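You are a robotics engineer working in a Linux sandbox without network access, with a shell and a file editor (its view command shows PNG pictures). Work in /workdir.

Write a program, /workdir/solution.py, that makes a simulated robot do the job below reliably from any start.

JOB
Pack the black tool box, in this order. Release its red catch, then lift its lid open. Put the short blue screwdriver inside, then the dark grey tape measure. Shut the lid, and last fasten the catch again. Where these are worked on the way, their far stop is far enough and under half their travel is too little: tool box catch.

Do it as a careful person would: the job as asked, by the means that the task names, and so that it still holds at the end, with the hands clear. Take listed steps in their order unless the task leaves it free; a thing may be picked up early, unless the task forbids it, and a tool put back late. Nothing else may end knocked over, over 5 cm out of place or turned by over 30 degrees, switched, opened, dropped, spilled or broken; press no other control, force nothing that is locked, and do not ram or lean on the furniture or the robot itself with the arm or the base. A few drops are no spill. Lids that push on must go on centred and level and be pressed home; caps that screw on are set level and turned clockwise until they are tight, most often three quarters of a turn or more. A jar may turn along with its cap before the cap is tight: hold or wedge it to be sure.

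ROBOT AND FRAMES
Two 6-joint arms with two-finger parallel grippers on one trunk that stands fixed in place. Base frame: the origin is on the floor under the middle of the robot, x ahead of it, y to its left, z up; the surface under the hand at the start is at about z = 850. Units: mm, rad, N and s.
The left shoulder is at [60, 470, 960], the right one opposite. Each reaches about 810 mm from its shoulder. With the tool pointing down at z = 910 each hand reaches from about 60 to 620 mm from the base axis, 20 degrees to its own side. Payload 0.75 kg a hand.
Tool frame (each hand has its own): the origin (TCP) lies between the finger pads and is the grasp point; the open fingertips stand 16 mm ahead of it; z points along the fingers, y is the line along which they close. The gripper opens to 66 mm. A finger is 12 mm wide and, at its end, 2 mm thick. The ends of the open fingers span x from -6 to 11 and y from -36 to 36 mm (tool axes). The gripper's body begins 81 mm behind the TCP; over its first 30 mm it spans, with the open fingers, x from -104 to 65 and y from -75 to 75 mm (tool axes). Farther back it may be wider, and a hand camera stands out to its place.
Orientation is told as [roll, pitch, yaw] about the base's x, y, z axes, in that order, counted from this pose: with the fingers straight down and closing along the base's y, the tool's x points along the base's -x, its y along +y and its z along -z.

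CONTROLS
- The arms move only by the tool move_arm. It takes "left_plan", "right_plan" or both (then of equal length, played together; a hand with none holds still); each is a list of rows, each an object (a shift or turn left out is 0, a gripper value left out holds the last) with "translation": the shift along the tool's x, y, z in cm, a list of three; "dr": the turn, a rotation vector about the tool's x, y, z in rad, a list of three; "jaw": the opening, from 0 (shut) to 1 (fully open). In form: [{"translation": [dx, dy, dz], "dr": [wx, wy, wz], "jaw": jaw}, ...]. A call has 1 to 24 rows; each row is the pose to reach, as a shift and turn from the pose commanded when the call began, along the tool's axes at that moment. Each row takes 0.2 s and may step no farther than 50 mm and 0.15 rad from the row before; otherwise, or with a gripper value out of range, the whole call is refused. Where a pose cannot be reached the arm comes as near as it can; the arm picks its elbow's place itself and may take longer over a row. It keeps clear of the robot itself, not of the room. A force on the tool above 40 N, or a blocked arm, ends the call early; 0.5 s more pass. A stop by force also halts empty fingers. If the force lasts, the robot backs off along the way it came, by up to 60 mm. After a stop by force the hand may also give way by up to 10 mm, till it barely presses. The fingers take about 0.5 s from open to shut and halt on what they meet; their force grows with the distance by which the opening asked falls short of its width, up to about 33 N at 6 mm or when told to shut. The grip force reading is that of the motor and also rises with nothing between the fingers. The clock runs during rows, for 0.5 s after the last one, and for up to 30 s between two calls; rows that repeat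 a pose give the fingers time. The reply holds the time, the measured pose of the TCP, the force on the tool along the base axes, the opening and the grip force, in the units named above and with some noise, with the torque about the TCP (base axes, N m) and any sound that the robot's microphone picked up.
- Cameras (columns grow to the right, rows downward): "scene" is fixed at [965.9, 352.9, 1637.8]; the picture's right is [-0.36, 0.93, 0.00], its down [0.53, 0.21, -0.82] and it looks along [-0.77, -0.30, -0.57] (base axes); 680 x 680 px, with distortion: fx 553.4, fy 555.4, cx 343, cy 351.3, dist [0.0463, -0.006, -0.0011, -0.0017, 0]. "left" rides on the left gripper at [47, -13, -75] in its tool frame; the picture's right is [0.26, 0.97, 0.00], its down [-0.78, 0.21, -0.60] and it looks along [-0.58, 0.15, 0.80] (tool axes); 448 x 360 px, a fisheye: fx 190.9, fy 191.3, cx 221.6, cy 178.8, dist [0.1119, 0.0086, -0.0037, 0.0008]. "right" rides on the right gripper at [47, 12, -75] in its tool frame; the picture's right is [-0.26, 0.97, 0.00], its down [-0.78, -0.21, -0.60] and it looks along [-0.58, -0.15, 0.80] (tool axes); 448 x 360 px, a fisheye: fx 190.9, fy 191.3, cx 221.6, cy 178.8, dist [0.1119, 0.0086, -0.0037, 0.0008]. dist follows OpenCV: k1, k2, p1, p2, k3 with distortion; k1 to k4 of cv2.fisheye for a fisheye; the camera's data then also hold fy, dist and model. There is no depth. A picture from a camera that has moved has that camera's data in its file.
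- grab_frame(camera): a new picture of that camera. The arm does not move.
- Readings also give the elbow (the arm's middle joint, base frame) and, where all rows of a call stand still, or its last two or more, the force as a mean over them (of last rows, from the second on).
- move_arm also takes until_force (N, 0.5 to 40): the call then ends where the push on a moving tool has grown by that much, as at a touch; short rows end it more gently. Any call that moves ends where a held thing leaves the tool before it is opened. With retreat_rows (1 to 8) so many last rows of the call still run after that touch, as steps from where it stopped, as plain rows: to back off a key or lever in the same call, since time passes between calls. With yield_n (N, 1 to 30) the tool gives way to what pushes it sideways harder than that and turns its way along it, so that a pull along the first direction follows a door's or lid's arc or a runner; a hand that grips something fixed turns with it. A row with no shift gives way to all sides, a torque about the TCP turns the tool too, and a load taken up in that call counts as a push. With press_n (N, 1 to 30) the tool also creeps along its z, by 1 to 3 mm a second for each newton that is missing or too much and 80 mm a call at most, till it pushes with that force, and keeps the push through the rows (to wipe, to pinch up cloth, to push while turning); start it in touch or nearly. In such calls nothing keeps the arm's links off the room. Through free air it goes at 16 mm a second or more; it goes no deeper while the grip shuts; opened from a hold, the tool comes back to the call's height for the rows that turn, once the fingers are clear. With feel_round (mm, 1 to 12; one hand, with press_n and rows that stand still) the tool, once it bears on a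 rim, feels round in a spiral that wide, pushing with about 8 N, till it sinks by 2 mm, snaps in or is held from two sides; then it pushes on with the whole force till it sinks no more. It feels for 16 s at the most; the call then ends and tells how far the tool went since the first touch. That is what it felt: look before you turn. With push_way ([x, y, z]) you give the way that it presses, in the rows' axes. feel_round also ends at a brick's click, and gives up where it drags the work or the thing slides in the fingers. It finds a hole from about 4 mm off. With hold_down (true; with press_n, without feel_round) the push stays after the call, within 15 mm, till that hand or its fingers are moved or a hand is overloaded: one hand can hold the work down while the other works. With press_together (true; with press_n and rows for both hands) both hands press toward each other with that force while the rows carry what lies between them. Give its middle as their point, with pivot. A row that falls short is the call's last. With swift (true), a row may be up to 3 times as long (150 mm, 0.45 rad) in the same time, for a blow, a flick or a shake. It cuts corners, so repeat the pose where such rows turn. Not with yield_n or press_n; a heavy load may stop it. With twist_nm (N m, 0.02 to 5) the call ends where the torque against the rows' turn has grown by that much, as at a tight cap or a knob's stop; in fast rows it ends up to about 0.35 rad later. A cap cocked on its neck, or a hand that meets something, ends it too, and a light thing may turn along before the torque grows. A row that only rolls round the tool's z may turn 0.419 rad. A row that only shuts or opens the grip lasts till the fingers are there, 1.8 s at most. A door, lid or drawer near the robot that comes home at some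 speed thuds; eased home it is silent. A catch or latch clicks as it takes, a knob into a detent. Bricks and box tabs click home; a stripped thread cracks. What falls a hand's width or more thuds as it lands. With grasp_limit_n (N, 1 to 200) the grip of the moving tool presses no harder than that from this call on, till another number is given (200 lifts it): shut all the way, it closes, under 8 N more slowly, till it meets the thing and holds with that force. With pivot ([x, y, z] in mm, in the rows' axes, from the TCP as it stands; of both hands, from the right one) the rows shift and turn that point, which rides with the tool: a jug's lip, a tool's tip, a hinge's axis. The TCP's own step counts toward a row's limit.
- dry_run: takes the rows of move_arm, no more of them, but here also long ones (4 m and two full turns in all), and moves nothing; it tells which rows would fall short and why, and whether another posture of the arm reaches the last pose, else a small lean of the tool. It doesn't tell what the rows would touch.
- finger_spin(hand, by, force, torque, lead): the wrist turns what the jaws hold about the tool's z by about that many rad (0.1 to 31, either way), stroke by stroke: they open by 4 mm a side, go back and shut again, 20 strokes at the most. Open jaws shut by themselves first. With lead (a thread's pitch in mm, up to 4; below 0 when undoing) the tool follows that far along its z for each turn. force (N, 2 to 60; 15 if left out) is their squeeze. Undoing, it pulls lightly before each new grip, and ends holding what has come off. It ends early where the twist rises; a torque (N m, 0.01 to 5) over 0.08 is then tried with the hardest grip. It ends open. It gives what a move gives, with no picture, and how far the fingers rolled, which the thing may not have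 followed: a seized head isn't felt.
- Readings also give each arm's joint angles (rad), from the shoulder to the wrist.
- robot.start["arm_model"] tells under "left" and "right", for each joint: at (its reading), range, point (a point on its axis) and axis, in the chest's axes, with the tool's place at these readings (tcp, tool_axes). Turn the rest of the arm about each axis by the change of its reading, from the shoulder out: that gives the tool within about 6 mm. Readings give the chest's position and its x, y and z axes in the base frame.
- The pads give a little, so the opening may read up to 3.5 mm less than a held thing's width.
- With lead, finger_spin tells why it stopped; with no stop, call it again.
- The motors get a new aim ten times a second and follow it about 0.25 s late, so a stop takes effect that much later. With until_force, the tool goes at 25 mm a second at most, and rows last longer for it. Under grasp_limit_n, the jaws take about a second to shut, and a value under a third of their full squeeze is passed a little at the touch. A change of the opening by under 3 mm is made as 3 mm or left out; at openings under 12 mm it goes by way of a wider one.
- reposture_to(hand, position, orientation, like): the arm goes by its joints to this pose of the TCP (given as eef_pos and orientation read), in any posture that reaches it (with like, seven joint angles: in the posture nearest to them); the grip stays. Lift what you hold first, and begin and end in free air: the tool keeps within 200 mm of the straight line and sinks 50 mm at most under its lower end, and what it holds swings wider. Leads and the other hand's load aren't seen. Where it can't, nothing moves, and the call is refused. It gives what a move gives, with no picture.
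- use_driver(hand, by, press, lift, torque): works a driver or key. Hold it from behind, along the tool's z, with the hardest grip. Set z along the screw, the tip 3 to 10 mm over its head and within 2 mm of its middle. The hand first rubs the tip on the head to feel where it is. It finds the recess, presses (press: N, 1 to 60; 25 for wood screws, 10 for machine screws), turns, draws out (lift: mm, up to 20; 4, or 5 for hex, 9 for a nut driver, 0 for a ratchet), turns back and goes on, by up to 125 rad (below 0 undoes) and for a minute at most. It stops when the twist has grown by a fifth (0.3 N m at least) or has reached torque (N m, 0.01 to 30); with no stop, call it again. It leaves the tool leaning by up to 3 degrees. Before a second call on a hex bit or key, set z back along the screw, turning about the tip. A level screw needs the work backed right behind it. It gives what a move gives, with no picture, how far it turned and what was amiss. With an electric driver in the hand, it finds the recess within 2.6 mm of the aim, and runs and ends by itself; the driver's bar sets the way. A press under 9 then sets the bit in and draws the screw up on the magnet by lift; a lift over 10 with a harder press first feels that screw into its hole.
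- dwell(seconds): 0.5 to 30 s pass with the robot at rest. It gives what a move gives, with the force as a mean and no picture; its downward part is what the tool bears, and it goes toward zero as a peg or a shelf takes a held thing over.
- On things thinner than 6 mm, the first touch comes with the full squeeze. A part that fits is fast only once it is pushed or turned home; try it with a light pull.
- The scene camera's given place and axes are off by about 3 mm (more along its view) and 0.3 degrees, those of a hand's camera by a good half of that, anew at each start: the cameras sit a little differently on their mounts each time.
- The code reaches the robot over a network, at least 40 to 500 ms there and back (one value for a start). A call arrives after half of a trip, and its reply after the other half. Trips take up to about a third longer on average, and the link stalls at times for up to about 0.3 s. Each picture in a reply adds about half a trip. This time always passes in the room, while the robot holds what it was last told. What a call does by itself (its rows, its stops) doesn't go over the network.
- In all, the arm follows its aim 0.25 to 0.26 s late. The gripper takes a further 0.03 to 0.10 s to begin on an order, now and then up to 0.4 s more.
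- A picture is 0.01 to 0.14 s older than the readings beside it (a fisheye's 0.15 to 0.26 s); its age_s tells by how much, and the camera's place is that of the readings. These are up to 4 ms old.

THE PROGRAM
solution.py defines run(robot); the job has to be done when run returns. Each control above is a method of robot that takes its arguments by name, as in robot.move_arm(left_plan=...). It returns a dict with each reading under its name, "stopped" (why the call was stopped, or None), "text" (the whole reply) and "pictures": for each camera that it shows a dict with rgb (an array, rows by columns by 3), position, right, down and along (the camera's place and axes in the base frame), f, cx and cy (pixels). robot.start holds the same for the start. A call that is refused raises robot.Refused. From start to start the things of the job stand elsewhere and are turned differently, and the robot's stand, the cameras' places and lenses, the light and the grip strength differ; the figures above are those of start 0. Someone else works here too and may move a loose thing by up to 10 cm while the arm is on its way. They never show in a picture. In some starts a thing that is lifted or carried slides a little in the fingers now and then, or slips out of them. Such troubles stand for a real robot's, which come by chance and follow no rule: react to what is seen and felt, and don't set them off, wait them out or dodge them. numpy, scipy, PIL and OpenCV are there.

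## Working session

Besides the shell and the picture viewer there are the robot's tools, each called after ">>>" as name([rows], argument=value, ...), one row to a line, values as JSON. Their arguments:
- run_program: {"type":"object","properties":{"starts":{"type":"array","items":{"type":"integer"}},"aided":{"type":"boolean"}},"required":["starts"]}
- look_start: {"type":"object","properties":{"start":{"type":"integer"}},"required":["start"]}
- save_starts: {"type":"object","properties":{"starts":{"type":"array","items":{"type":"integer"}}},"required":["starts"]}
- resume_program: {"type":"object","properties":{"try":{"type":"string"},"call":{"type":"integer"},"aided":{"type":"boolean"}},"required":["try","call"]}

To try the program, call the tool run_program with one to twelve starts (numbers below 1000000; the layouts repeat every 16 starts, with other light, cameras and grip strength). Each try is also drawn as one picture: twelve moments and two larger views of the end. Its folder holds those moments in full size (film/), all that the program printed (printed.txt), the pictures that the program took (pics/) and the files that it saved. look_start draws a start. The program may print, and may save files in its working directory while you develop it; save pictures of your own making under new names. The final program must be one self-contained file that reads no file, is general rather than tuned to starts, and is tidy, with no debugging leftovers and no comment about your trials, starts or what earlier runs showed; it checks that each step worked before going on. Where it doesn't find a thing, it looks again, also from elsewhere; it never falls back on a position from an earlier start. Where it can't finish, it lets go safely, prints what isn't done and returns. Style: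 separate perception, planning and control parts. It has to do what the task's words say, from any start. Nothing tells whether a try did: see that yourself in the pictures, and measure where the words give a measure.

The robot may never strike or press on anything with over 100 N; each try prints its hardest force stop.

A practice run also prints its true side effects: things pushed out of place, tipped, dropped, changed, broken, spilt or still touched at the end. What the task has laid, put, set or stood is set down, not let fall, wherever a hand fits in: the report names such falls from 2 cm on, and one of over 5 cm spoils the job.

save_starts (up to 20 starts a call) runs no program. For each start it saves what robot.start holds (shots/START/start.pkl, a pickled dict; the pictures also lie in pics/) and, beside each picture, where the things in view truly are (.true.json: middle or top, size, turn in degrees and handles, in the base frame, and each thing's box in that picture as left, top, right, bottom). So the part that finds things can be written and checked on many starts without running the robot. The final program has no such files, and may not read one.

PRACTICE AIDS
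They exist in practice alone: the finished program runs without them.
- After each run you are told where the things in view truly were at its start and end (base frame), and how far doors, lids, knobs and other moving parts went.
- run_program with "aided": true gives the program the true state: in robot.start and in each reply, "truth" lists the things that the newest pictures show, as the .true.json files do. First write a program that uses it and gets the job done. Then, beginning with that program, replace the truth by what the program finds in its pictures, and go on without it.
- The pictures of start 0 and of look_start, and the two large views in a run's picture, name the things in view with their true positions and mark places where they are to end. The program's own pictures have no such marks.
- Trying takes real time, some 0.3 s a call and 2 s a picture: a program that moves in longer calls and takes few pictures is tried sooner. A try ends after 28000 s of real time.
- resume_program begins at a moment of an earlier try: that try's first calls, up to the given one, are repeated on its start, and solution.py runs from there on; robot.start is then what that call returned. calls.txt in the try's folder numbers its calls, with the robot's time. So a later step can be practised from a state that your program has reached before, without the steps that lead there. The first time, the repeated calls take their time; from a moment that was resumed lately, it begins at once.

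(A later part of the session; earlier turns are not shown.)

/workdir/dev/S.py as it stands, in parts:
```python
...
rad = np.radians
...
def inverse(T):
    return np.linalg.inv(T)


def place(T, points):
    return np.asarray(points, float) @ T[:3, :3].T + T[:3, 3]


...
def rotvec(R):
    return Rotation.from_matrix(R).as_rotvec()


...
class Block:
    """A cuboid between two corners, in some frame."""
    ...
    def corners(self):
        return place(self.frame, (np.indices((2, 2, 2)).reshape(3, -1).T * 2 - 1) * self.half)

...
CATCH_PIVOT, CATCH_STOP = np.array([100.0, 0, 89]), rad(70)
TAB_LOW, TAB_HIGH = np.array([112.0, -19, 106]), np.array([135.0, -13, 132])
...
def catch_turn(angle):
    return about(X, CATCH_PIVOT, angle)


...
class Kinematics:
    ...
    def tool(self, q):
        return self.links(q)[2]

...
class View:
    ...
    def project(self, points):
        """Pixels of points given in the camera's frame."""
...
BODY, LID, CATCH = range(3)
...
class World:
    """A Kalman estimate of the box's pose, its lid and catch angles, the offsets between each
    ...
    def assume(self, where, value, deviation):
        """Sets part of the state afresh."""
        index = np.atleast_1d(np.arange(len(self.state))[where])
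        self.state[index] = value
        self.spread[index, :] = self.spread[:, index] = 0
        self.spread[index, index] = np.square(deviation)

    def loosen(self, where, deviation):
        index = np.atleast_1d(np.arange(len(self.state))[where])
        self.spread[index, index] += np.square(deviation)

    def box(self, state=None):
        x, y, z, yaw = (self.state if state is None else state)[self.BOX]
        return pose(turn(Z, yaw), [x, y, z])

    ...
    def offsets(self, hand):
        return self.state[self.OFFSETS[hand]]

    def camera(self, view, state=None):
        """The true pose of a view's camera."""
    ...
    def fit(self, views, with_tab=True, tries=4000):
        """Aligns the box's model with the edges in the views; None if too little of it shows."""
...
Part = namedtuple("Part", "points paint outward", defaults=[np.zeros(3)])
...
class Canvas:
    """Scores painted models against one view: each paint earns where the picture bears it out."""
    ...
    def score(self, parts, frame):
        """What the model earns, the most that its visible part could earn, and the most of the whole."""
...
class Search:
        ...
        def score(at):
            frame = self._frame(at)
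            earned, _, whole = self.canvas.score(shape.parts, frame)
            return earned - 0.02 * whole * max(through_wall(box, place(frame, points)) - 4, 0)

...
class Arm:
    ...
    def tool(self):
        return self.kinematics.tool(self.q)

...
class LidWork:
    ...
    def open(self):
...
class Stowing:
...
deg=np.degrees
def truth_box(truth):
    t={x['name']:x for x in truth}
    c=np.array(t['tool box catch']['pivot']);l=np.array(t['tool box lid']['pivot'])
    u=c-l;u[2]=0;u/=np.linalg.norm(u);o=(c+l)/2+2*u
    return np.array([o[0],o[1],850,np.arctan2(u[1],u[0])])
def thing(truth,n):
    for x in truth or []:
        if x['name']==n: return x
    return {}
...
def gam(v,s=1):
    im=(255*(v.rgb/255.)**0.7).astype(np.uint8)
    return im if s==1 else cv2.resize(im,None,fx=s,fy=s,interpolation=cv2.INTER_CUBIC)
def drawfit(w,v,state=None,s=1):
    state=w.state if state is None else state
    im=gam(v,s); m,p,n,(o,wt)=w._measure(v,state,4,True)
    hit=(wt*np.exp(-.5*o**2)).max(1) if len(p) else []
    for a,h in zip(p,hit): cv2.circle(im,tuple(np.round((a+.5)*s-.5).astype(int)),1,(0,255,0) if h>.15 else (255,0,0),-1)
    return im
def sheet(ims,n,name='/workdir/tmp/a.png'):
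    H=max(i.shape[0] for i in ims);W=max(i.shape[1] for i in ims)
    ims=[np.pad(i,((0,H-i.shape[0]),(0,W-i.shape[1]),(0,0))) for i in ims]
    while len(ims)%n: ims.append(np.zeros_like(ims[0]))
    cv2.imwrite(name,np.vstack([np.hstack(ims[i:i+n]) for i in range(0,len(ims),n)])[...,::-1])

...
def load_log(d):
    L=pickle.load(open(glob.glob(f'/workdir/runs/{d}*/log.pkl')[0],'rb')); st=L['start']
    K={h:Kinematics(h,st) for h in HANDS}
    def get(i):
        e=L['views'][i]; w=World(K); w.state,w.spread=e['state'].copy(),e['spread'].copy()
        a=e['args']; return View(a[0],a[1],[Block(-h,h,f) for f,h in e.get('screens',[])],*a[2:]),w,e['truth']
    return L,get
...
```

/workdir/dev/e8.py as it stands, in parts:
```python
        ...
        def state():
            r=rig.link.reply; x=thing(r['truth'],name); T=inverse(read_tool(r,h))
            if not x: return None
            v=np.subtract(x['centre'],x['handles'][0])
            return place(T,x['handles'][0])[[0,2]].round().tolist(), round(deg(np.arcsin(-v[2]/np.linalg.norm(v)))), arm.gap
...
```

```bash
cd /workdir/dev; cat p2c_things.py; cat p2a_camera.py
```

```text
# ======================================================================================
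# Perception: the loose things and the catch, by laying painted models over the picture
# ======================================================================================

Part = namedtuple("Part", "points paint outward", defaults=[np.zeros(3)])
Grip = namedtuple("Grip", "entry pick hold width cost")
Shape = namedtuple("Shape", "parts grips")
Item = namedtuple("Item", "name hand colour patch shapes")
Sighting = namedtuple("Sighting", "frame shape")


def ring(count=16):
    angles = np.arange(count) * 2 * np.pi / count
    return np.stack([np.cos(angles), np.sin(angles)], 1)


def turned(profile, height):
    """A body of revolution round a level axis along x, from its (x, radius) profile."""
    return np.array([[x, r * c, height + r * s] for x, r in profile for c, s in ring()])


def slab(outline, faces):
    """An upright slab from its (x, z) outline and the y of its two faces."""
    return np.array([[x, y, z] for x, z in outline for y in faces])


def moved(parts, T):
    return [Part(place(T, part.points), part.paint, T[:3, :3] @ part.outward) for part in parts]


def grips_at(point, width, pitches, rolls, cost=0.0, heading=0.0, floor=1.5):
    """Grips at a point, across the thing's x axis unless a heading turns them, with the fingertips kept above a floor.
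    Each has the tool's pose in the thing's frame as the fingers close, and once the thing has rolled square in them."""
    grips, tips = [], [[x, side * open_gap(width) / 2, FINGER_TIP] for x in (-3, 9) for side in (1, -1)]
    for roll, pitch, flip in product(rad(rolls), rad(pitches), (0, np.pi)):
        hold = pose(turn(Y, pitch) @ turn(Z, heading + flip) @ DOWN, point)
        pick = about(X, point, roll) @ hold
        back = shift(0, 0, max(floor - place(pick, tips)[:, 2].min(), 0) / pick[2, 2])
        strain = (roll / rad(12)) ** 2 + (pitch / rad(25)) ** 2
        grips.append(Grip(pick @ back, pick @ back, hold @ back, width, cost + min(strain, 4 + strain / 4)))
    return grips


def grips_on_rim(radius, height):
    """Grips on the round end of a disc that is wider than the jaws: the open fingers come down beside it
    and slide onto it as far as it lets them."""
    grips = []
    for bearing, pitch, flip in product(rad([0, -20, 20]), rad([16, 30]), (0, np.pi)):
        axes = turn(Y, pitch) @ turn(Z, flip) @ DOWN
        entry, hold = (pose(turn(Z, bearing)) @ pose(axes, [out * radius, 0, height]) @ shift(-2, 0, 0)
                       for out in (1.14, 0.67))
        grips.append(Grip(entry, hold, hold, FULL_GAP - 2, (bearing / rad(25)) ** 2 + (pitch / rad(25)) ** 2))
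    return grips


def screwdriver():
    """Its frame lies on the ground under the handle's thickest part, with x toward the tip.
    It rests level or on its tip, so the model lies halfway. Close to a wall it can only be taken by the
    two ends of its handle, or by its shank."""
    axis = 16.5
    parts = [Part(turned([(-12, 16.7), (8, 16.7), (21, 13)], axis), "rubber"),
             Part(turned([(-20, 7), (-17, 13), (-12, 16.5)], axis), "blue", -X),
             Part(turned([(21, 12.5), (33, 12.5)], axis), "blue", X),
             Part(turned([(33, 3), (73, 2.5)], axis), "steel", X)]
    pitches = (0, -20, 20, -40, 40)
    grips = (grips_at([0, 0, axis], 33.0, pitches, (0, -12, 12, -24, 24))
             + grips_at([6, 0, axis], 53.0, (0, -10, 12, 22), (0, -15, 15, -30, 30, -42, 42), 4, np.pi / 2, floor=12)
             + grips_at([48, 0, 10], 6.0, pitches, (0, -15, 15, -30, 30), 8))
    return Item("screwdriver", "left", "blue", 1200, [Shape(moved(parts, about(Y, [3, 0, axis], rad(6))), grips)])


def tape_measure():
    """Its frame lies on the ground under its middle; it stands on its base, or lies on a face with x toward its top."""
    outline = np.vstack([ring(20) * 33.5 + [0, 33.5], [[36, 0], [-36, 0]]])
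    label = ring() * 26.5 + [0, 33.5]
    case = [Part(slab(outline, (-14.5, 14.5)), "olive"), Part(slab(label, (-14.5, -16)), "bright", -Y),
            Part(slab(label, (14.5, 16)), "bright", Y)]
    button = Part(slab([(12, 65), (15, 68), (29, 54), (27, 51)], (-8, 8)), "bright", unit([1, 0, 1]))
    pitches = (0, -15, 15, -30, 30, -45, 45)
    grips = grips_at(42 * Z, 32.0, pitches, (0,)) + grips_at(52 * Z, 32.0, pitches, (0, -12, 12, -24, 24), 0.5)
    flat = Shape(moved(case, pose(aimed(X, Y), [-33.5, 0, 16])), grips_on_rim(33.5, 20))
    return Item("tape measure", "right", "olive", 8000, [Shape(case + [button], grips), flat])


def shape_points(shape):
    return np.vstack([part.points for part in shape.parts])


class Canvas:
    """Scores painted models against one view: each paint earns where the picture bears it out."""

    def __init__(self, view, camera, colour, hidden=False, on_dark=False):
        """hidden marks pixels to leave out, on_dark those where dark paint doesn't stand out."""
        self.view, self.to_camera, seen = view, inverse(camera), view.colours
        own, dark = seen[colour], np.where(on_dark, 0.8, seen["dark"])
        gains = {"none": (0, 0 * own), "surround": (0, -own), colour: (1, 2 * own - 1), "bright": (0.2, 0.2 - own),
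                 "rubber": (0.3, 0.6 * dark - 0.3 - own), "steel": (0.7, seen["streak"] - 0.3 - own)}
        self.usable = np.where(hidden, 0, view.usable) > 0
        self.index = {paint: k for k, paint in enumerate(gains)}
        self.most = np.array([most for most, _ in gains.values()])
        self.gains = np.stack([gain * self.usable for _, gain in gains.values()], -1)

    def score(self, parts, frame):
        """What the model earns, the most that its visible part could earn, and the most of the whole."""
        seen = [place(self.to_camera @ frame, part.points) for part in parts]
        pixels = self.view.project(np.vstack(seen))
        hulls = np.split(pixels, np.cumsum([len(points) for points in seen])[:-1])
        border = 4 * self.view.lens["f"] / np.linalg.norm(seen[0].mean(0))
        low, high = np.floor(pixels.min(0) - border).astype(int), np.ceil(pixels.max(0) + border).astype(int)
        first, last = np.maximum(low, 0), np.minimum(high, self.usable.shape[::-1])
        if (last <= first).any() or (high - low).max() > 500:
            return 0.0, 0.0, 1.0
        paints = np.zeros((high - low)[::-1], np.uint8)
        hulls = [cv2.convexHull(np.round((hull - low) * 16).astype(np.int32)) for hull in hulls]
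        cv2.polylines(paints, hulls, True, self.index["surround"], int(2 * border) + 1, shift=4)
        eye = inverse(self.to_camera @ frame)[:3, 3]
        in_front = np.sign([eye @ part.outward - (part.points @ part.outward).min() for part in parts])
        for k in np.argsort(in_front * np.arange(len(parts))):
            cv2.fillConvexPoly(paints, hulls[k], self.index[parts[k].paint], shift=4)
        window = np.s_[first[1]:last[1], first[0]:last[0]]
        inside = paints[first[1] - low[1]:last[1] - low[1], first[0] - low[0]:last[0] - low[0]]
        earned = np.take_along_axis(self.gains[window], inside[..., None], 2).sum()
        return earned, self.most[inside][self.usable[window]].sum(), self.most[paints].sum()


def climb(score, start, coarsest, finest):
    """Pattern search over x, y and yaw, with steps that shrink between two sizes in mm."""
    best, value, size = start, score(start), coarsest
    for _ in range(40):
        steps = size * np.diag([1, 1, rad(2)])
        tried = [best + step for step in (*steps, *-steps)]
        values = [score(t) for t in tried]
        if max(values) > value:
            best, value = tried[np.argmax(values)], max(values)
        elif size <= finest:
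            break
        else:
            size /= 2
    return best


def through_wall(box, points):
    """How far a thing's points would have to move to lie all inside the box or all outside it."""
    out = beyond_walls(box, points)
    return max(min(out.max() + BOX_WALL, -out.min()), 0)


class Search:
    """Looks for an item in one view."""

    def __init__(self, world, view, item):
        self.world, self.view, self.item = world, view, item
        self.eye, self.height = world.camera(view)[:3, 3], shape_points(item.shapes[0])[:, 2].max() / 2
        self.canvas = Canvas(view, world.camera(view), item.colour, *self._masks())

    def _masks(self):
        """The pixels whose sight lines meet the box or an arm before they sink to the item's height,
        and those whose sight lines end in the box."""
        box, (height, width) = self.world.box(), self.view.usable.shape
        rows, cols = np.indices((height, width))[:, ::4, ::4]
        points = self.world.on_level(self.view, np.stack([cols, rows], -1) + 1.5, BENCH_Z + self.height)
        blocks = [*box_walls(box), box_block(BOX_RIM, BOX_TOP, box @ lid_turn(self.world.lid)), *self.view.screens]
        hidden = np.any([block.hides(self.eye, points) for block in blocks], 0)
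        return [mask.repeat(4, 0).repeat(4, 1)[:height, :width] for mask in (hidden, in_box(box, points))]

    def _patches(self):
        """Where patches of the item's colour and of a fitting size lie."""
        labels, _ = ndimage.label((self.view.colours[self.item.colour] > 0.5) & self.canvas.usable)
        for label in 1 + np.flatnonzero(np.bincount(labels.ravel())[1:] > 8):
            pixels = np.argwhere(labels == label)[:, ::-1]
            spot = self.world.on_level(self.view, pixels.mean(0), BENCH_Z + self.height)
            distance = np.linalg.norm(spot - self.eye)
            share = len(pixels) * (distance / self.view.lens["f"]) ** 2 / self.item.patch
            on_bench = 120 < spot[0] < 700 and abs(spot[1]) < 750
            if on_bench and self.eye[2] - spot[2] > 0.45 * distance and 0.04 < share < 1:
                yield spot

    def _frame(self, at):
        spot = np.array([at[0], at[1], BENCH_Z])
        return pose(turn(Z, at[2]), spot + BOX_WALL * Z * in_box(self.world.box(), spot))

    def _scorer(self, shape):
        """Scores a shape at (x, y, yaw); it loses where it would reach through the box's wall."""
        box, points = self.world.box(), shape_points(shape)

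        def score(at):
            frame = self._frame(at)
            earned, _, whole = self.canvas.score(shape.parts, frame)
            return earned - 0.02 * whole * max(through_wall(box, place(frame, points)) - 4, 0)

        return score

    def _lay(self, shape, spot):
        """The sighting near a spot in which a shape fits the picture best."""
        score = self._scorer(shape)
        anchors = [part.points.mean(0) for part in shape.parts if part.paint == self.item.colour]
        starts = [max((np.r_[(spot - turn(Z, yaw) @ anchor)[:2], yaw] for anchor in anchors
                       for yaw in rad(sector + np.array([0, 15, 30]))), key=score) for sector in range(0, 360, 45)]
        rough = sorted((climb(score, start, 6, 3) for start in starts), key=score)
        return Sighting(self._frame(max((climb(score, start, 1.5, 0.75) for start in rough[-2:]), key=score)), shape)

    def _merit(self, sighting):
        """What a sighting earns, whatever its distance; 0 if too little of it shows or fits."""
        earned, visible, whole = self.canvas.score(sighting.shape.parts, sighting.frame)
        if earned <= 0.3 * whole or visible <= 0.45 * whole:
            return 0.0
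        return earned * np.linalg.norm(sighting.frame[:3, 3] - self.eye) ** 2

    def best(self):
        """The place on the bench or in the box where the item's model fits best; None if it fits nowhere."""
        sightings = [self._lay(shape, spot) for spot, shape in product(self._patches(), self.item.shapes)]
        return max(filter(self._merit, sightings), key=self._merit, default=None)

    def glimpse(self):
        """A sighting without grips, where the item's colour shows in the box though no model fits there,
        as when it leans on a wall. None if there is no such place."""
        spots = [spot for spot in self._patches() if in_box(self.world.box(), spot)]
        return Sighting(self._frame([*spots[0][:2], 0]), Shape(self.item.shapes[0].parts, [])) if spots else None

    def again(self, earlier):
        """An earlier sighting, refined if its place is in sight; None if the item no longer seems to lie that way."""
        shape, frame = earlier.shape, earlier.frame
        _, visible, whole = self.canvas.score(shape.parts, frame)
        if visible < 0.65 * whole:
            return earlier
        at = climb(self._scorer(shape), np.r_[frame[:2, 3], np.arctan2(frame[1, 0], frame[0, 0])], 3, 0.75)
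        refined, rival = Sighting(self._frame(at), shape), self.best()
        return refined if self._merit(refined) > (0.93 * self._merit(rival) if rival else 0) else None


def catch_angle(world, view):
    """The catch's angle by its red tab; None if the view doesn't show it."""
    canvas, tab = Canvas(view, world.camera(view), "red"), [Part(Block(TAB_LOW, TAB_HIGH).corners(), "red")]
    angles = np.arange(-rad(8), CATCH_STOP + rad(8), rad(1))
    scores = np.array([canvas.score(tab, world.box() @ catch_turn(angle)) for angle in angles])
    best = scores[:, 0].argmax()
    earned, visible, whole = scores[best]
    return angles[best] if earned > 0.3 * visible and visible > 0.4 * whole else None


# ======================================================================================
# Perception: pictures
# ======================================================================================

def finger_outline(gap, side):
    """Corners of one finger's hull in the tool frame."""
    rings = [(16, -3, 9, 0, 2.5), (-15, -12, 18, 0, 15), (-45, -21, 27, 3, 27), (-60, -25, 31, 4, 28),
             (-80, -20, 26, 4, 28)]
    return np.array([[x, side * (gap / 2 + y), z] for z, x0, x1, y0, y1 in rings
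                     for x in (x0, x1) for y in (y0, y1)], float)


class View:
    """A picture with its lens and nominal place, the state of the arm that carries the camera,
    and blocks that stand for the arms in the way."""

    def __init__(self, name, picture, screens=(), tool=None, q=None, gap=None, load=()):
        self.name, self.lens, self.screens, self.q = name, picture, screens, q
        self.frame = pose(np.stack([picture[k] for k in ("right", "down", "along")], 1), picture["position"])
        self.rgb = np.asarray(picture["rgb"], np.float32)
        height, width = self.rgb.shape[:2]
        self.usable = np.zeros((height, width), np.uint8)
        self.usable[2:-2, 2:-2] = 1
        self.mount = None if tool is None else inverse(tool) @ self.frame
        if tool is not None:
            self._mask_hand(gap, load)
        self._slopes = {}

    def _mask_hand(self, gap, load):
        """Leaves out the fingers and what they hold, the gripper's body and the fisheye's dark corners."""
        rows, cols = np.indices(self.usable.shape)
        rays = self.rays(np.stack([cols, rows], -1))
        hidden = (rays[..., 2] < np.cos(rad(61.5))) | (rays @ self.mount[2, :3] < 0.17)
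        hidden = hidden.astype(np.uint8)
        fingers = [finger_outline(gap, side)[k:k + 8] for side in (1, -1) for k in range(0, 16, 4)]
        for corners in fingers + [load] * (len(load) > 0):
            hull = self.project(place(inverse(self.mount), corners))
            cv2.fillConvexPoly(hidden, cv2.convexHull(np.round(hull).astype(np.int32)), 1)
        self.usable[cv2.dilate(hidden, np.ones((9, 9), np.uint8)) > 0] = 0

    def project(self, points):
        """Pixels of points given in the camera's frame."""
        x, y, z = np.moveaxis(points, -1, 0)
        k = self.lens["dist"]
        if self.lens["model"] == "fisheye":
            r = np.hypot(x, y) + 1e-9
            t = np.minimum(np.arctan2(r, z), 1.7)
            scale = t * np.polyval([k[3], k[2], k[1], k[0], 1], t * t) / r
            a, b = x * scale, y * scale
        else:
            x, y = x / np.maximum(z, 1), y / np.maximum(z, 1)
            r2 = np.minimum(x * x + y * y, 2)
            scale = np.polyval([k[4], k[1], k[0], 1], r2)
            a = x * scale + 2 * k[2] * x * y + k[3] * (r2 + 2 * x * x)
            b = y * scale + k[2] * (r2 + 2 * y * y) + 2 * k[3] * x * y
        return np.stack([self.lens["f"] * a + self.lens["cx"], self.lens["fy"] * b + self.lens["cy"]], -1)

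    def rays(self, pixels):
        """Unit directions of pixels in the camera's frame."""
        focal, k = np.array([self.lens["f"], self.lens["fy"]]), self.lens["dist"]
        flat = (np.asarray(pixels, float) - [self.lens["cx"], self.lens["cy"]]) / focal
        if self.lens["model"] == "fisheye":
            r = np.linalg.norm(flat, axis=-1, keepdims=True) + 1e-9
            table = np.linspace(0, 1.7, 400)
            t = np.interp(r, table * np.polyval([k[3], k[2], k[1], k[0], 1], table ** 2), table)
            return np.concatenate([flat * np.sin(t) / r, np.cos(t)], -1)
        ray = np.concatenate([flat, np.ones(flat.shape[:-1] + (1,))], -1)
        for _ in range(6):
            ray[..., :2] += (pixels - self.project(ray)) / focal
        return unit(ray)

    def channel(self, kind):
        """Log brightness or redness, both nearly free of exposure."""
        r, g, b = np.moveaxis(self.rgb, -1, 0)
        if kind == "red":
            return np.clip((r - np.maximum(g, 0.9 * b)) / (r + 40), 0, 0.3) * 3
        return np.log((r + g + b) / 3 + 20)

    def slopes(self, kind):
        if kind not in self._slopes:
            image = self.channel(kind)
            self._slopes[kind] = [ndimage.gaussian_filter(image, 1.0, order=o) * self.usable for o in ((0, 1), (1, 0))]
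        return self._slopes[kind]

    @cached_property
    def colours(self):
        """How far each pixel looks blue, red, olive, dark or part of a streak, from 0 to 1, free of colour cast."""
        smooth = ndimage.gaussian_filter(self.rgb, (0.6, 0.6, 0))
        grey, warmth = smooth.mean(2), np.log((smooth[..., 0] + 10) / (smooth[..., 2] + 10))
        clipped = smooth.max(2) > 240
        sound = (grey > 12) & ~clipped
        low, high, bench = np.percentile(grey[sound], [30, 70, 85])
        neutrals = [sound & (grey <= low), sound & (grey >= high)]
        warmth -= np.interp(grey, [np.median(grey[n]) for n in neutrals], [np.median(warmth[n]) for n in neutrals])
        contrast = np.abs(np.log((grey + 10) / (cv2.medianBlur(grey.astype(np.uint8), 21) + 10.0)))
        return {"blue": ramp(warmth, -0.18, -0.36), "red": ramp(self.channel("red"), 0.15, 0.55),
                "olive": ramp(warmth, 0.06, 0.15) * ramp(warmth, 0.6, 0.45) * ramp(grey, 190, 160),
                "dark": ramp(grey / max(bench, 160), 0.75, 0.55), "streak": ramp(contrast, 0.05, 0.25)}


def ramp(values, none, full):
    return np.clip((values - none) / (full - none), 0, 1)


def sample(image, pixels):
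    return ndimage.map_coordinates(image, [pixels[..., 1], pixels[..., 0]], order=1, cval=0, output=float)
```

```bash
cd /workdir/dev; cat > c1.py <<'E'
from S import *
d=sys.argv[1]; L,get=load_log(d); ims=[]
for i in map(int,sys.argv[2:]):
    v,w,t=get(i)
    if i+1<len(L['views']) and v.name!='scene': w.state=L['views'][i+1]['state'].copy()
    canvas, tab = Canvas(v, w.camera(v), "red"), [Part(Block(TAB_LOW, TAB_HIGH).corners(), "red")]
    angles = np.arange(-rad(8), CATCH_STOP + rad(8), rad(1))
    sc = np.array([canvas.score(tab, w.box() @ catch_turn(a)) for a in angles]); b=sc[:,0].argmax()
    print(i,v.name,deg(angles[b]).round(),sc[b].round(), 'at0',sc[8].round(),'at70',sc[78].round(), 'eye',place(inverse(w.box()),w.camera(v)[:3,3]).round())
    s=5 if v.name!='scene' else 8; im=gam(v,s)
    for a,c in ((angles[b],(0,255,0)),(CATCH_STOP,(255,255,0))):
        p=v.project(place(inverse(w.camera(v))@w.box()@catch_turn(a),tab[0].points))
        cv2.polylines(im,[cv2.convexHull(np.round((p+.5)*s-.5).astype(np.int32))],True,c,1)
    c=np.round(p.mean(0)*s).astype(int); im=np.pad(im,((200,200),(200,200),(0,0)))
    ims.append(im[c[1]:c[1]+400,c[0]:c[0]+400])
sheet(ims,3)
E
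python c1.py 024_start2028 7 8 10 12 22 23
```

```text
7 right -2.0 [112. 430. 430.] at0 [ 94. 415. 415.] at70 [-458.  457.  457.] eye [  14. -102.  283.]
8 scene 3.0 [ 91. 134. 134.] at0 [ 55. 119. 119.] at70 [-269.  266.  266.] eye [ 815.   62. 1188.]
10 right 60.0 [449. 851. 851.] at0 [-1270.  1270.  1520.] at70 [ 52. 973. 973.] eye [ 103. -115.  200.]
12 right 56.0 [414. 787. 790.] at0 [-1251.  1253.  1531.] at70 [-204.  973.  973.] eye [ 104. -116.  199.]
22 right 21.0 [-220.  220.  220.] at0 [-417.  417.  417.] at70 [-493.  491.  491.] eye [ 17. -94. 283.]
23 scene 77.0 [ 75. 261. 261.] at0 [-109.  115.  115.] at70 [ 49. 265. 265.] eye [ 816.   42. 1189.]
```

View /workdir/tmp/a.png

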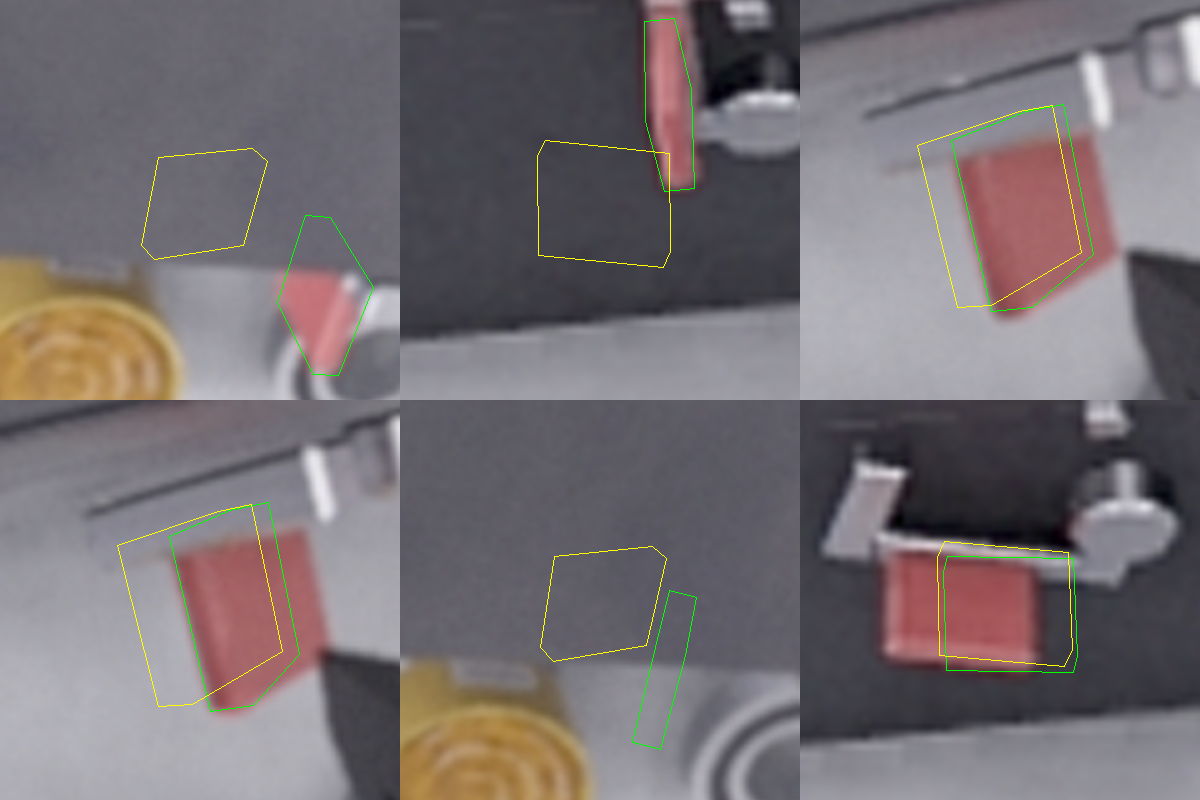

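```bash
cd /workdir/dev; cat > c2.py <<'E'
from S import *
import re,os
for d in sorted(glob.glob('/workdir/runs/0[12]*')):
    p=d+'/notes.txt'
    if not os.path.exists(p) or int(os.path.basename(d)[:3])<15: continue
    out=[];view='';pushed=False
    for l in open(p):
        if l.startswith('  view'): view=l.split()[2][0]
        if l.startswith('> _push'): pushed=True
        m=re.match(r'  CATCH est (\S+) true (\S+)',l)
        if m and m[2]!='None':
            out.append(f"{'P' if pushed else ''}{view}{float(m[1]):.0f}/{float(m[2]):.0f}"); pushed=False
    if out: print(os.path.basename(d),int(d.split('start')[-1])%16,*out)
E
python c2.py
```

```text
015_start34 2 r2/0 Pl70/70
015_start52 4 r0/0 Pl70/70
015_start56 8 l0/0 Pl70/70
015_start57 9 l0/0 Pl70/70
017_start34 2 r3/0 Pl70/70
017_start52 4 r0/0 Pl70/70
017_start56 8 l0/0 Pl70/70
017_start57 9 l0/0 Pl70/70
018_start38 6 r0/0 Pl70/70 r61/70 Pl0/0
018_start42 10 l0/0 Pl70/70 l67/70 Pl0/0
018_start43 11 r3/0 Pl70/70 r61/70 Pl0/0
019_start64 0 l3/0 Pr70/70 l70/70 Pr0/0
019_start65 1 r0/0 Pl70/70 r61/70 Pl1/0
019_start66 2 r0/0 Pl70/70 r68/70 Pl0/0
019_start67 3 l1/0 Pl70/70 l66/70 Pl0/0
019_start68 4 r1/0 Pl70/70 r61/70 Pl0/0
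019_start69 5 r3/0 Pl70/70 r65/70 Pl0/0
021_start2004 4 r0/0 Pl70/70 r67/70 Pl0/0
021_start2005 5 r2/0 Pl70/70 r60/70 Pl0/0
021_start2006 6 r1/0 Pl70/70 r59/70 Pl0/0
021_start2007 7 r2/0 Pr70/70 r68/70 Pr0/0
021_start2012 12 s0/0 Pr67/70 r70/70 Ps70/70 Ps70/70 Pr0/0
021_start2013 13 r0/0 Pr67/70 r69/70 Pr0/0
021_start2014 14 r1/0 Pl70/70 r67/70 Pl0/0
021_start2015 15 l0/0 Pl70/70 l66/70 Pl0/0
021_start2016 0 l13/0 Pr70/70 l65/70 Pr0/0
021_start2027 11 r1/0 Pl70/70 r62/70 Pl0/0
021_start2028 12 s3/0 Pr60/70 Pr56/70 Pr53/70 s70/70
021_start2029 13 r0/0 Pr67/70 r70/70 Pr0/0
024_start2012 12 s0/0 Ps0/0 Pr66/70 r70/70 Ps0/0
024_start2016 0 l15/0 Pl11/0 Pr70/70 l68/70 Pr0/0
024_start2017 1 r0/0 Pl70/70 r61/70 Pl0/0
024_start2018 2 r2/0 Pl70/70 r64/70 Pl0/0
024_start2019 3 l0/0 Pl70/70 l69/70 Pl0/0
024_start2028 12 s3/0 Pr60/70 Pr56/70 Pr58/70 s70/70 r70/70 Pr0/0
```

```bash
cd /workdir/dev; cat > c3.py <<'E'
from S import *
for d,ids in (('024_start2012',(4,5,6,7,9)),('024_start2028',(4,5,6,7,9,10,11,12,19,20,21)),('024_start2016',(4,5,6,9)),('021_start2028',(4,5,6,7,9,10))):
    L,get=load_log(d); print(d)
    _,w0,_=get(9)
    for i in ids:
        v,w,t=get(i); w.state=w0.state.copy(); w.spread=w0.spread.copy()
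        tb=truth_box(t); 
        w.assume(World.BOX,tb,[.3,.3,.3,1e-3]); w.assume(World.CATCH_ANGLE,rad(thing(t,'tool box catch')['now']),1e-3)
        w.loosen(World.OFFSETS[v.name],rad(1.0))
        f=w.fit([v]); 
        K=w.kinematics[v.name]
        a=K.tool(v.q+w0.offsets(v.name)); b=K.tool(v.q+f.state[World.OFFSETS[v.name]])
        print(i,v.name,deg(v.q).round(),'sh %.2f'%f.share,'doff',deg(f.state[World.OFFSETS[v.name]]-w0.offsets(v.name)).round(1),'dtool',(b[:3,3]-a[:3,3]).round(1),deg(rotvec(b[:3,:3]@a[:3,:3].T)).round(1))
    print('  box est err',(w0.state[:4]-tb).round(1))
E
python c3.py
```

```text
024_start2012
4 right [ 20.  -3.  78.   0. 105. -45.] sh 0.93 doff [-0.5 -0.5  0.3 -0.2 -0.1 -0.9] dtool [-0.3 -3.9  1.3] [-0.1 -0.4  0.4]
5 right [ 60.   1.  80.  -3. 100.  24.] sh 0.95 doff [ 0.2 -0.9  0.8 -0.2 -0.5  0.1] dtool [-2.  -2.1  1.2] [ 0.4 -0.4  0.1]
6 right [ 65. -18. 113.  -3.  52.  53.] sh 0.97 doff [-0.3 -1.   0.3  0.7  0.6 -0.8] dtool [-2.3 -4.3  3.5] [0.2 0.1 0.3]
7 right [39. 12. 75. -0. 70.  7.] sh 0.92 doff [-0.7 -0.5  0.8  0.7  0.  -1. ] dtool [-0.1 -5.1 -0.7] [0.1 0.4 0.3]
9 right [26. 39. 58. 42. 83.  9.] sh 0.97 doff [-0.3 -2.2  4.2 -0.2 -3.1 -3. ] dtool [-0.1 -5.  -2.6] [ 0.4 -2.4 -0.4]
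  box est err [ 1.7  4.7  0.  -0. ]
024_start2028
4 right [ 21.  -3.  78.  -0. 105. -44.] sh 0.95 doff [-0.4 -0.4  0.1 -0.3  0.2 -0.6] dtool [-1.  -3.9  1.9] [-0.2 -0.2  0.2]
5 right [ 59.   1.  79.  -3. 100.  23.] sh 0.94 doff [-0.3 -0.7  0.6  0.2  0.1 -0.3] dtool [-1.  -3.6  1.5] [0.1 0.1 0. ]
6 right [ 64. -18. 113.  -3.  51.  53.] sh 0.92 doff [-0.2 -1.   0.7  0.2  0.2 -0.4] dtool [-1.5 -4.6  1.5] [ 0.1 -0.1  0.1]
7 right [38. 11. 76. -0. 71.  7.] sh 0.90 doff [-0.8 -0.4  0.5  0.6  0.2 -0.8] dtool [ 0.7 -5.6 -0.3] [-0.   0.4  0. ]
9 right [25. 39. 58. 43. 84.  9.] sh 0.96 doff [-0.5 -1.3  2.4  0.2 -1.6 -2.4] dtool [ 1.1 -5.  -0.1] [ 0.7 -1.6 -0. ]
10 right [23. 39. 56. 34. 90. 12.] sh 0.74 doff [-0.4 -1.1  1.1 -0.9  0.1 -0.1] dtool [-0.6 -7.2  2.9] [-0.8 -0.4 -0.2]
11 right [21. 38. 62. 43. 87.  5.] sh 0.80 doff [-0.7 -1.3  1.2 -0.8  0.1 -0.2] dtool [-0.3 -8.6  4. ] [-0.6 -0.4 -0.3]
12 right [23. 40. 56. 34. 91. 12.] sh 0.74 doff [-0.5 -1.   0.9 -0.8  0.4 -0. ] dtool [-0.6 -7.4  3.4] [-0.8 -0.2 -0.2]
19 right [ 21.  -2.  77.  -3. 108. -43.] sh 0.95 doff [-0.5 -0.6  0.3 -0.2  0.2 -0.5] dtool [-2.  -4.8  2.1] [-0.1 -0.1 -0.1]
20 right [ 58.   2.  79.  -3. 103.  24.] sh 0.94 doff [-0.2 -0.8  0.7  0.2  0.  -0. ] dtool [-1.3 -3.7  1.5] [ 0.2  0.1 -0.2]
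21 right [ 63. -18. 113.  -2.  52.  54.] sh 0.90 doff [-0.2 -1.   0.6  0.2  0.3 -0.2] dtool [-1.5 -4.6  1.6] [ 0.1  0.  -0.1]
  box est err [ 0.2  5.9 -0.1  0. ]
024_start2016
4 right [ 19.   6.  66.  -0. 107. -56.] sh 0.94 doff [ 1.   0.3 -0.5 -0.3 -0.1  0.6] dtool [0.5 6.2 0.2] [-0.2 -0.4  0.3]
5 right [56. -1. 82. -1. 98.  4.] sh 0.95 doff [ 0.   0.6 -0.6  0.1 -0.2 -0.2] dtool [ 1.7  3.4 -0.3] [ 0.3 -0.   0.3]
6 right [ 56. -21. 115.  12.  52.  24.] sh 0.94 doff [-0.2  0.6 -0.5  0.7 -0.1 -0.6] dtool [1.8 3.1 0.9] [0.3 0.1 0.2]
9 right [27. 47. 46. 49. 90. -1.] sh 0.85 doff [ 0.4  0.7 -1.1  0.5 -0.6 -0.6] dtool [ 1.6  6.2 -0.1] [ 1.  -0.9  0.2]
  box est err [-0.6 -4.4 -0.1 -0. ]
021_start2028
4 right [ 20.  -3.  78.   0. 105. -44.] sh 0.96 doff [-0.4 -0.4  0.1 -0.3  0.1 -0.7] dtool [-0.5 -4.   1.7] [-0.2 -0.3  0.2]
5 right [ 59.   1.  79.  -3. 100.  24.] sh 0.96 doff [-0.3 -0.7  0.6  0.1 -0.  -0.3] dtool [-0.6 -3.7  1.4] [0.2 0.  0.1]
6 right [ 64. -18. 113.  -3.  51.  53.] sh 0.91 doff [-0.2 -1.   0.6  0.3  0.2 -0.6] dtool [-1.4 -4.5  1.8] [ 0.1 -0.1  0.2]
7 right [38. 11. 75. -0. 71.  7.] sh 0.94 doff [-0.8 -0.2  0.3  0.6  0.4 -0.8] dtool [ 1.1 -5.6 -0.4] [-0.   0.5  0. ]
9 right [25. 39. 58. 43. 84.  9.] sh 0.95 doff [-0.5 -1.4  2.7  0.2 -1.9 -2.6] dtool [ 1.1 -4.9 -0.8] [ 0.7 -1.7 -0.1]
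10 right [23. 40. 56. 34. 90. 12.] sh 0.72 doff [-0.5 -1.1  0.8 -0.9  0.4  0.1] dtool [-0.6 -7.8  3.8] [-0.9 -0.1 -0.2]
  box est err [ 0.2  6.1 -0.1  0. ]
```

```bash
cd /workdir/dev; cat > c4.py <<'E'
from S import *
ims=[]
for d,i in (('024_start2012',9),('024_start2028',10)):
    L,get=load_log(d)
    v,w,t=get(i); print(v.lens.get('age_s'))
    w.loosen(World.OFFSETS[v.name],rad(.25)); s0=w.state.copy()
    ims.append(drawfit(w,v,s0,2)); f=w.fit([v],i==9); ims.append(drawfit(w,v,f.state,2)); print(f[2:])
sheet(ims,2)
E
python c4.py; grep -n -B6 -A3 'view 9 ' ../runs/024_start2012/notes.txt | cut -c1-170
```

```text
0.205
(np.float64(0.9669811320754716), np.float64(98.1014152326297), np.float64(6.703087403919332))
0.258
(np.float64(0.8961748633879781), np.float64(48.09508738945119), np.float64(2.0781421889684513))
27-  FIT [0.92, 40.37, 1.51] [-0.0, 0.0] err [1.7, 4.7, -0.2]
28-  c19 move_arm r rows13 t42 pos[302.0, -478.0, 1185.0] F[11.0, 2.0, 9.0] gap66.0 g0.0 stop=None   0.0 -0.0
29-  view 8 scene
30-  CATCH est 0.0 true 0.0
31-> _push 70
32-  c21 move_arm r rows17 t47 pos[487.0, -118.0, 968.0] F[3.0, 0.0, 5.0] gap44.0 g0.1 stop=None   0.0 -0.0
33:  view 9 right
34-  FIT [0.97, 98.1, 6.7] [0.0, -3.1] err [6.9, 4.9, 0.1]
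35-  FIT [0.96, 104.98, 6.31] [0.0, -3.4] err [9.2, 2.7, 0.6]
36-  c23 move_arm r rows4 t50 pos[487.0, -118.0, 968.0] F[2.0, 0.0, 6.0] gap44.0 g0.0 stop=None   0.0 -0.0
```

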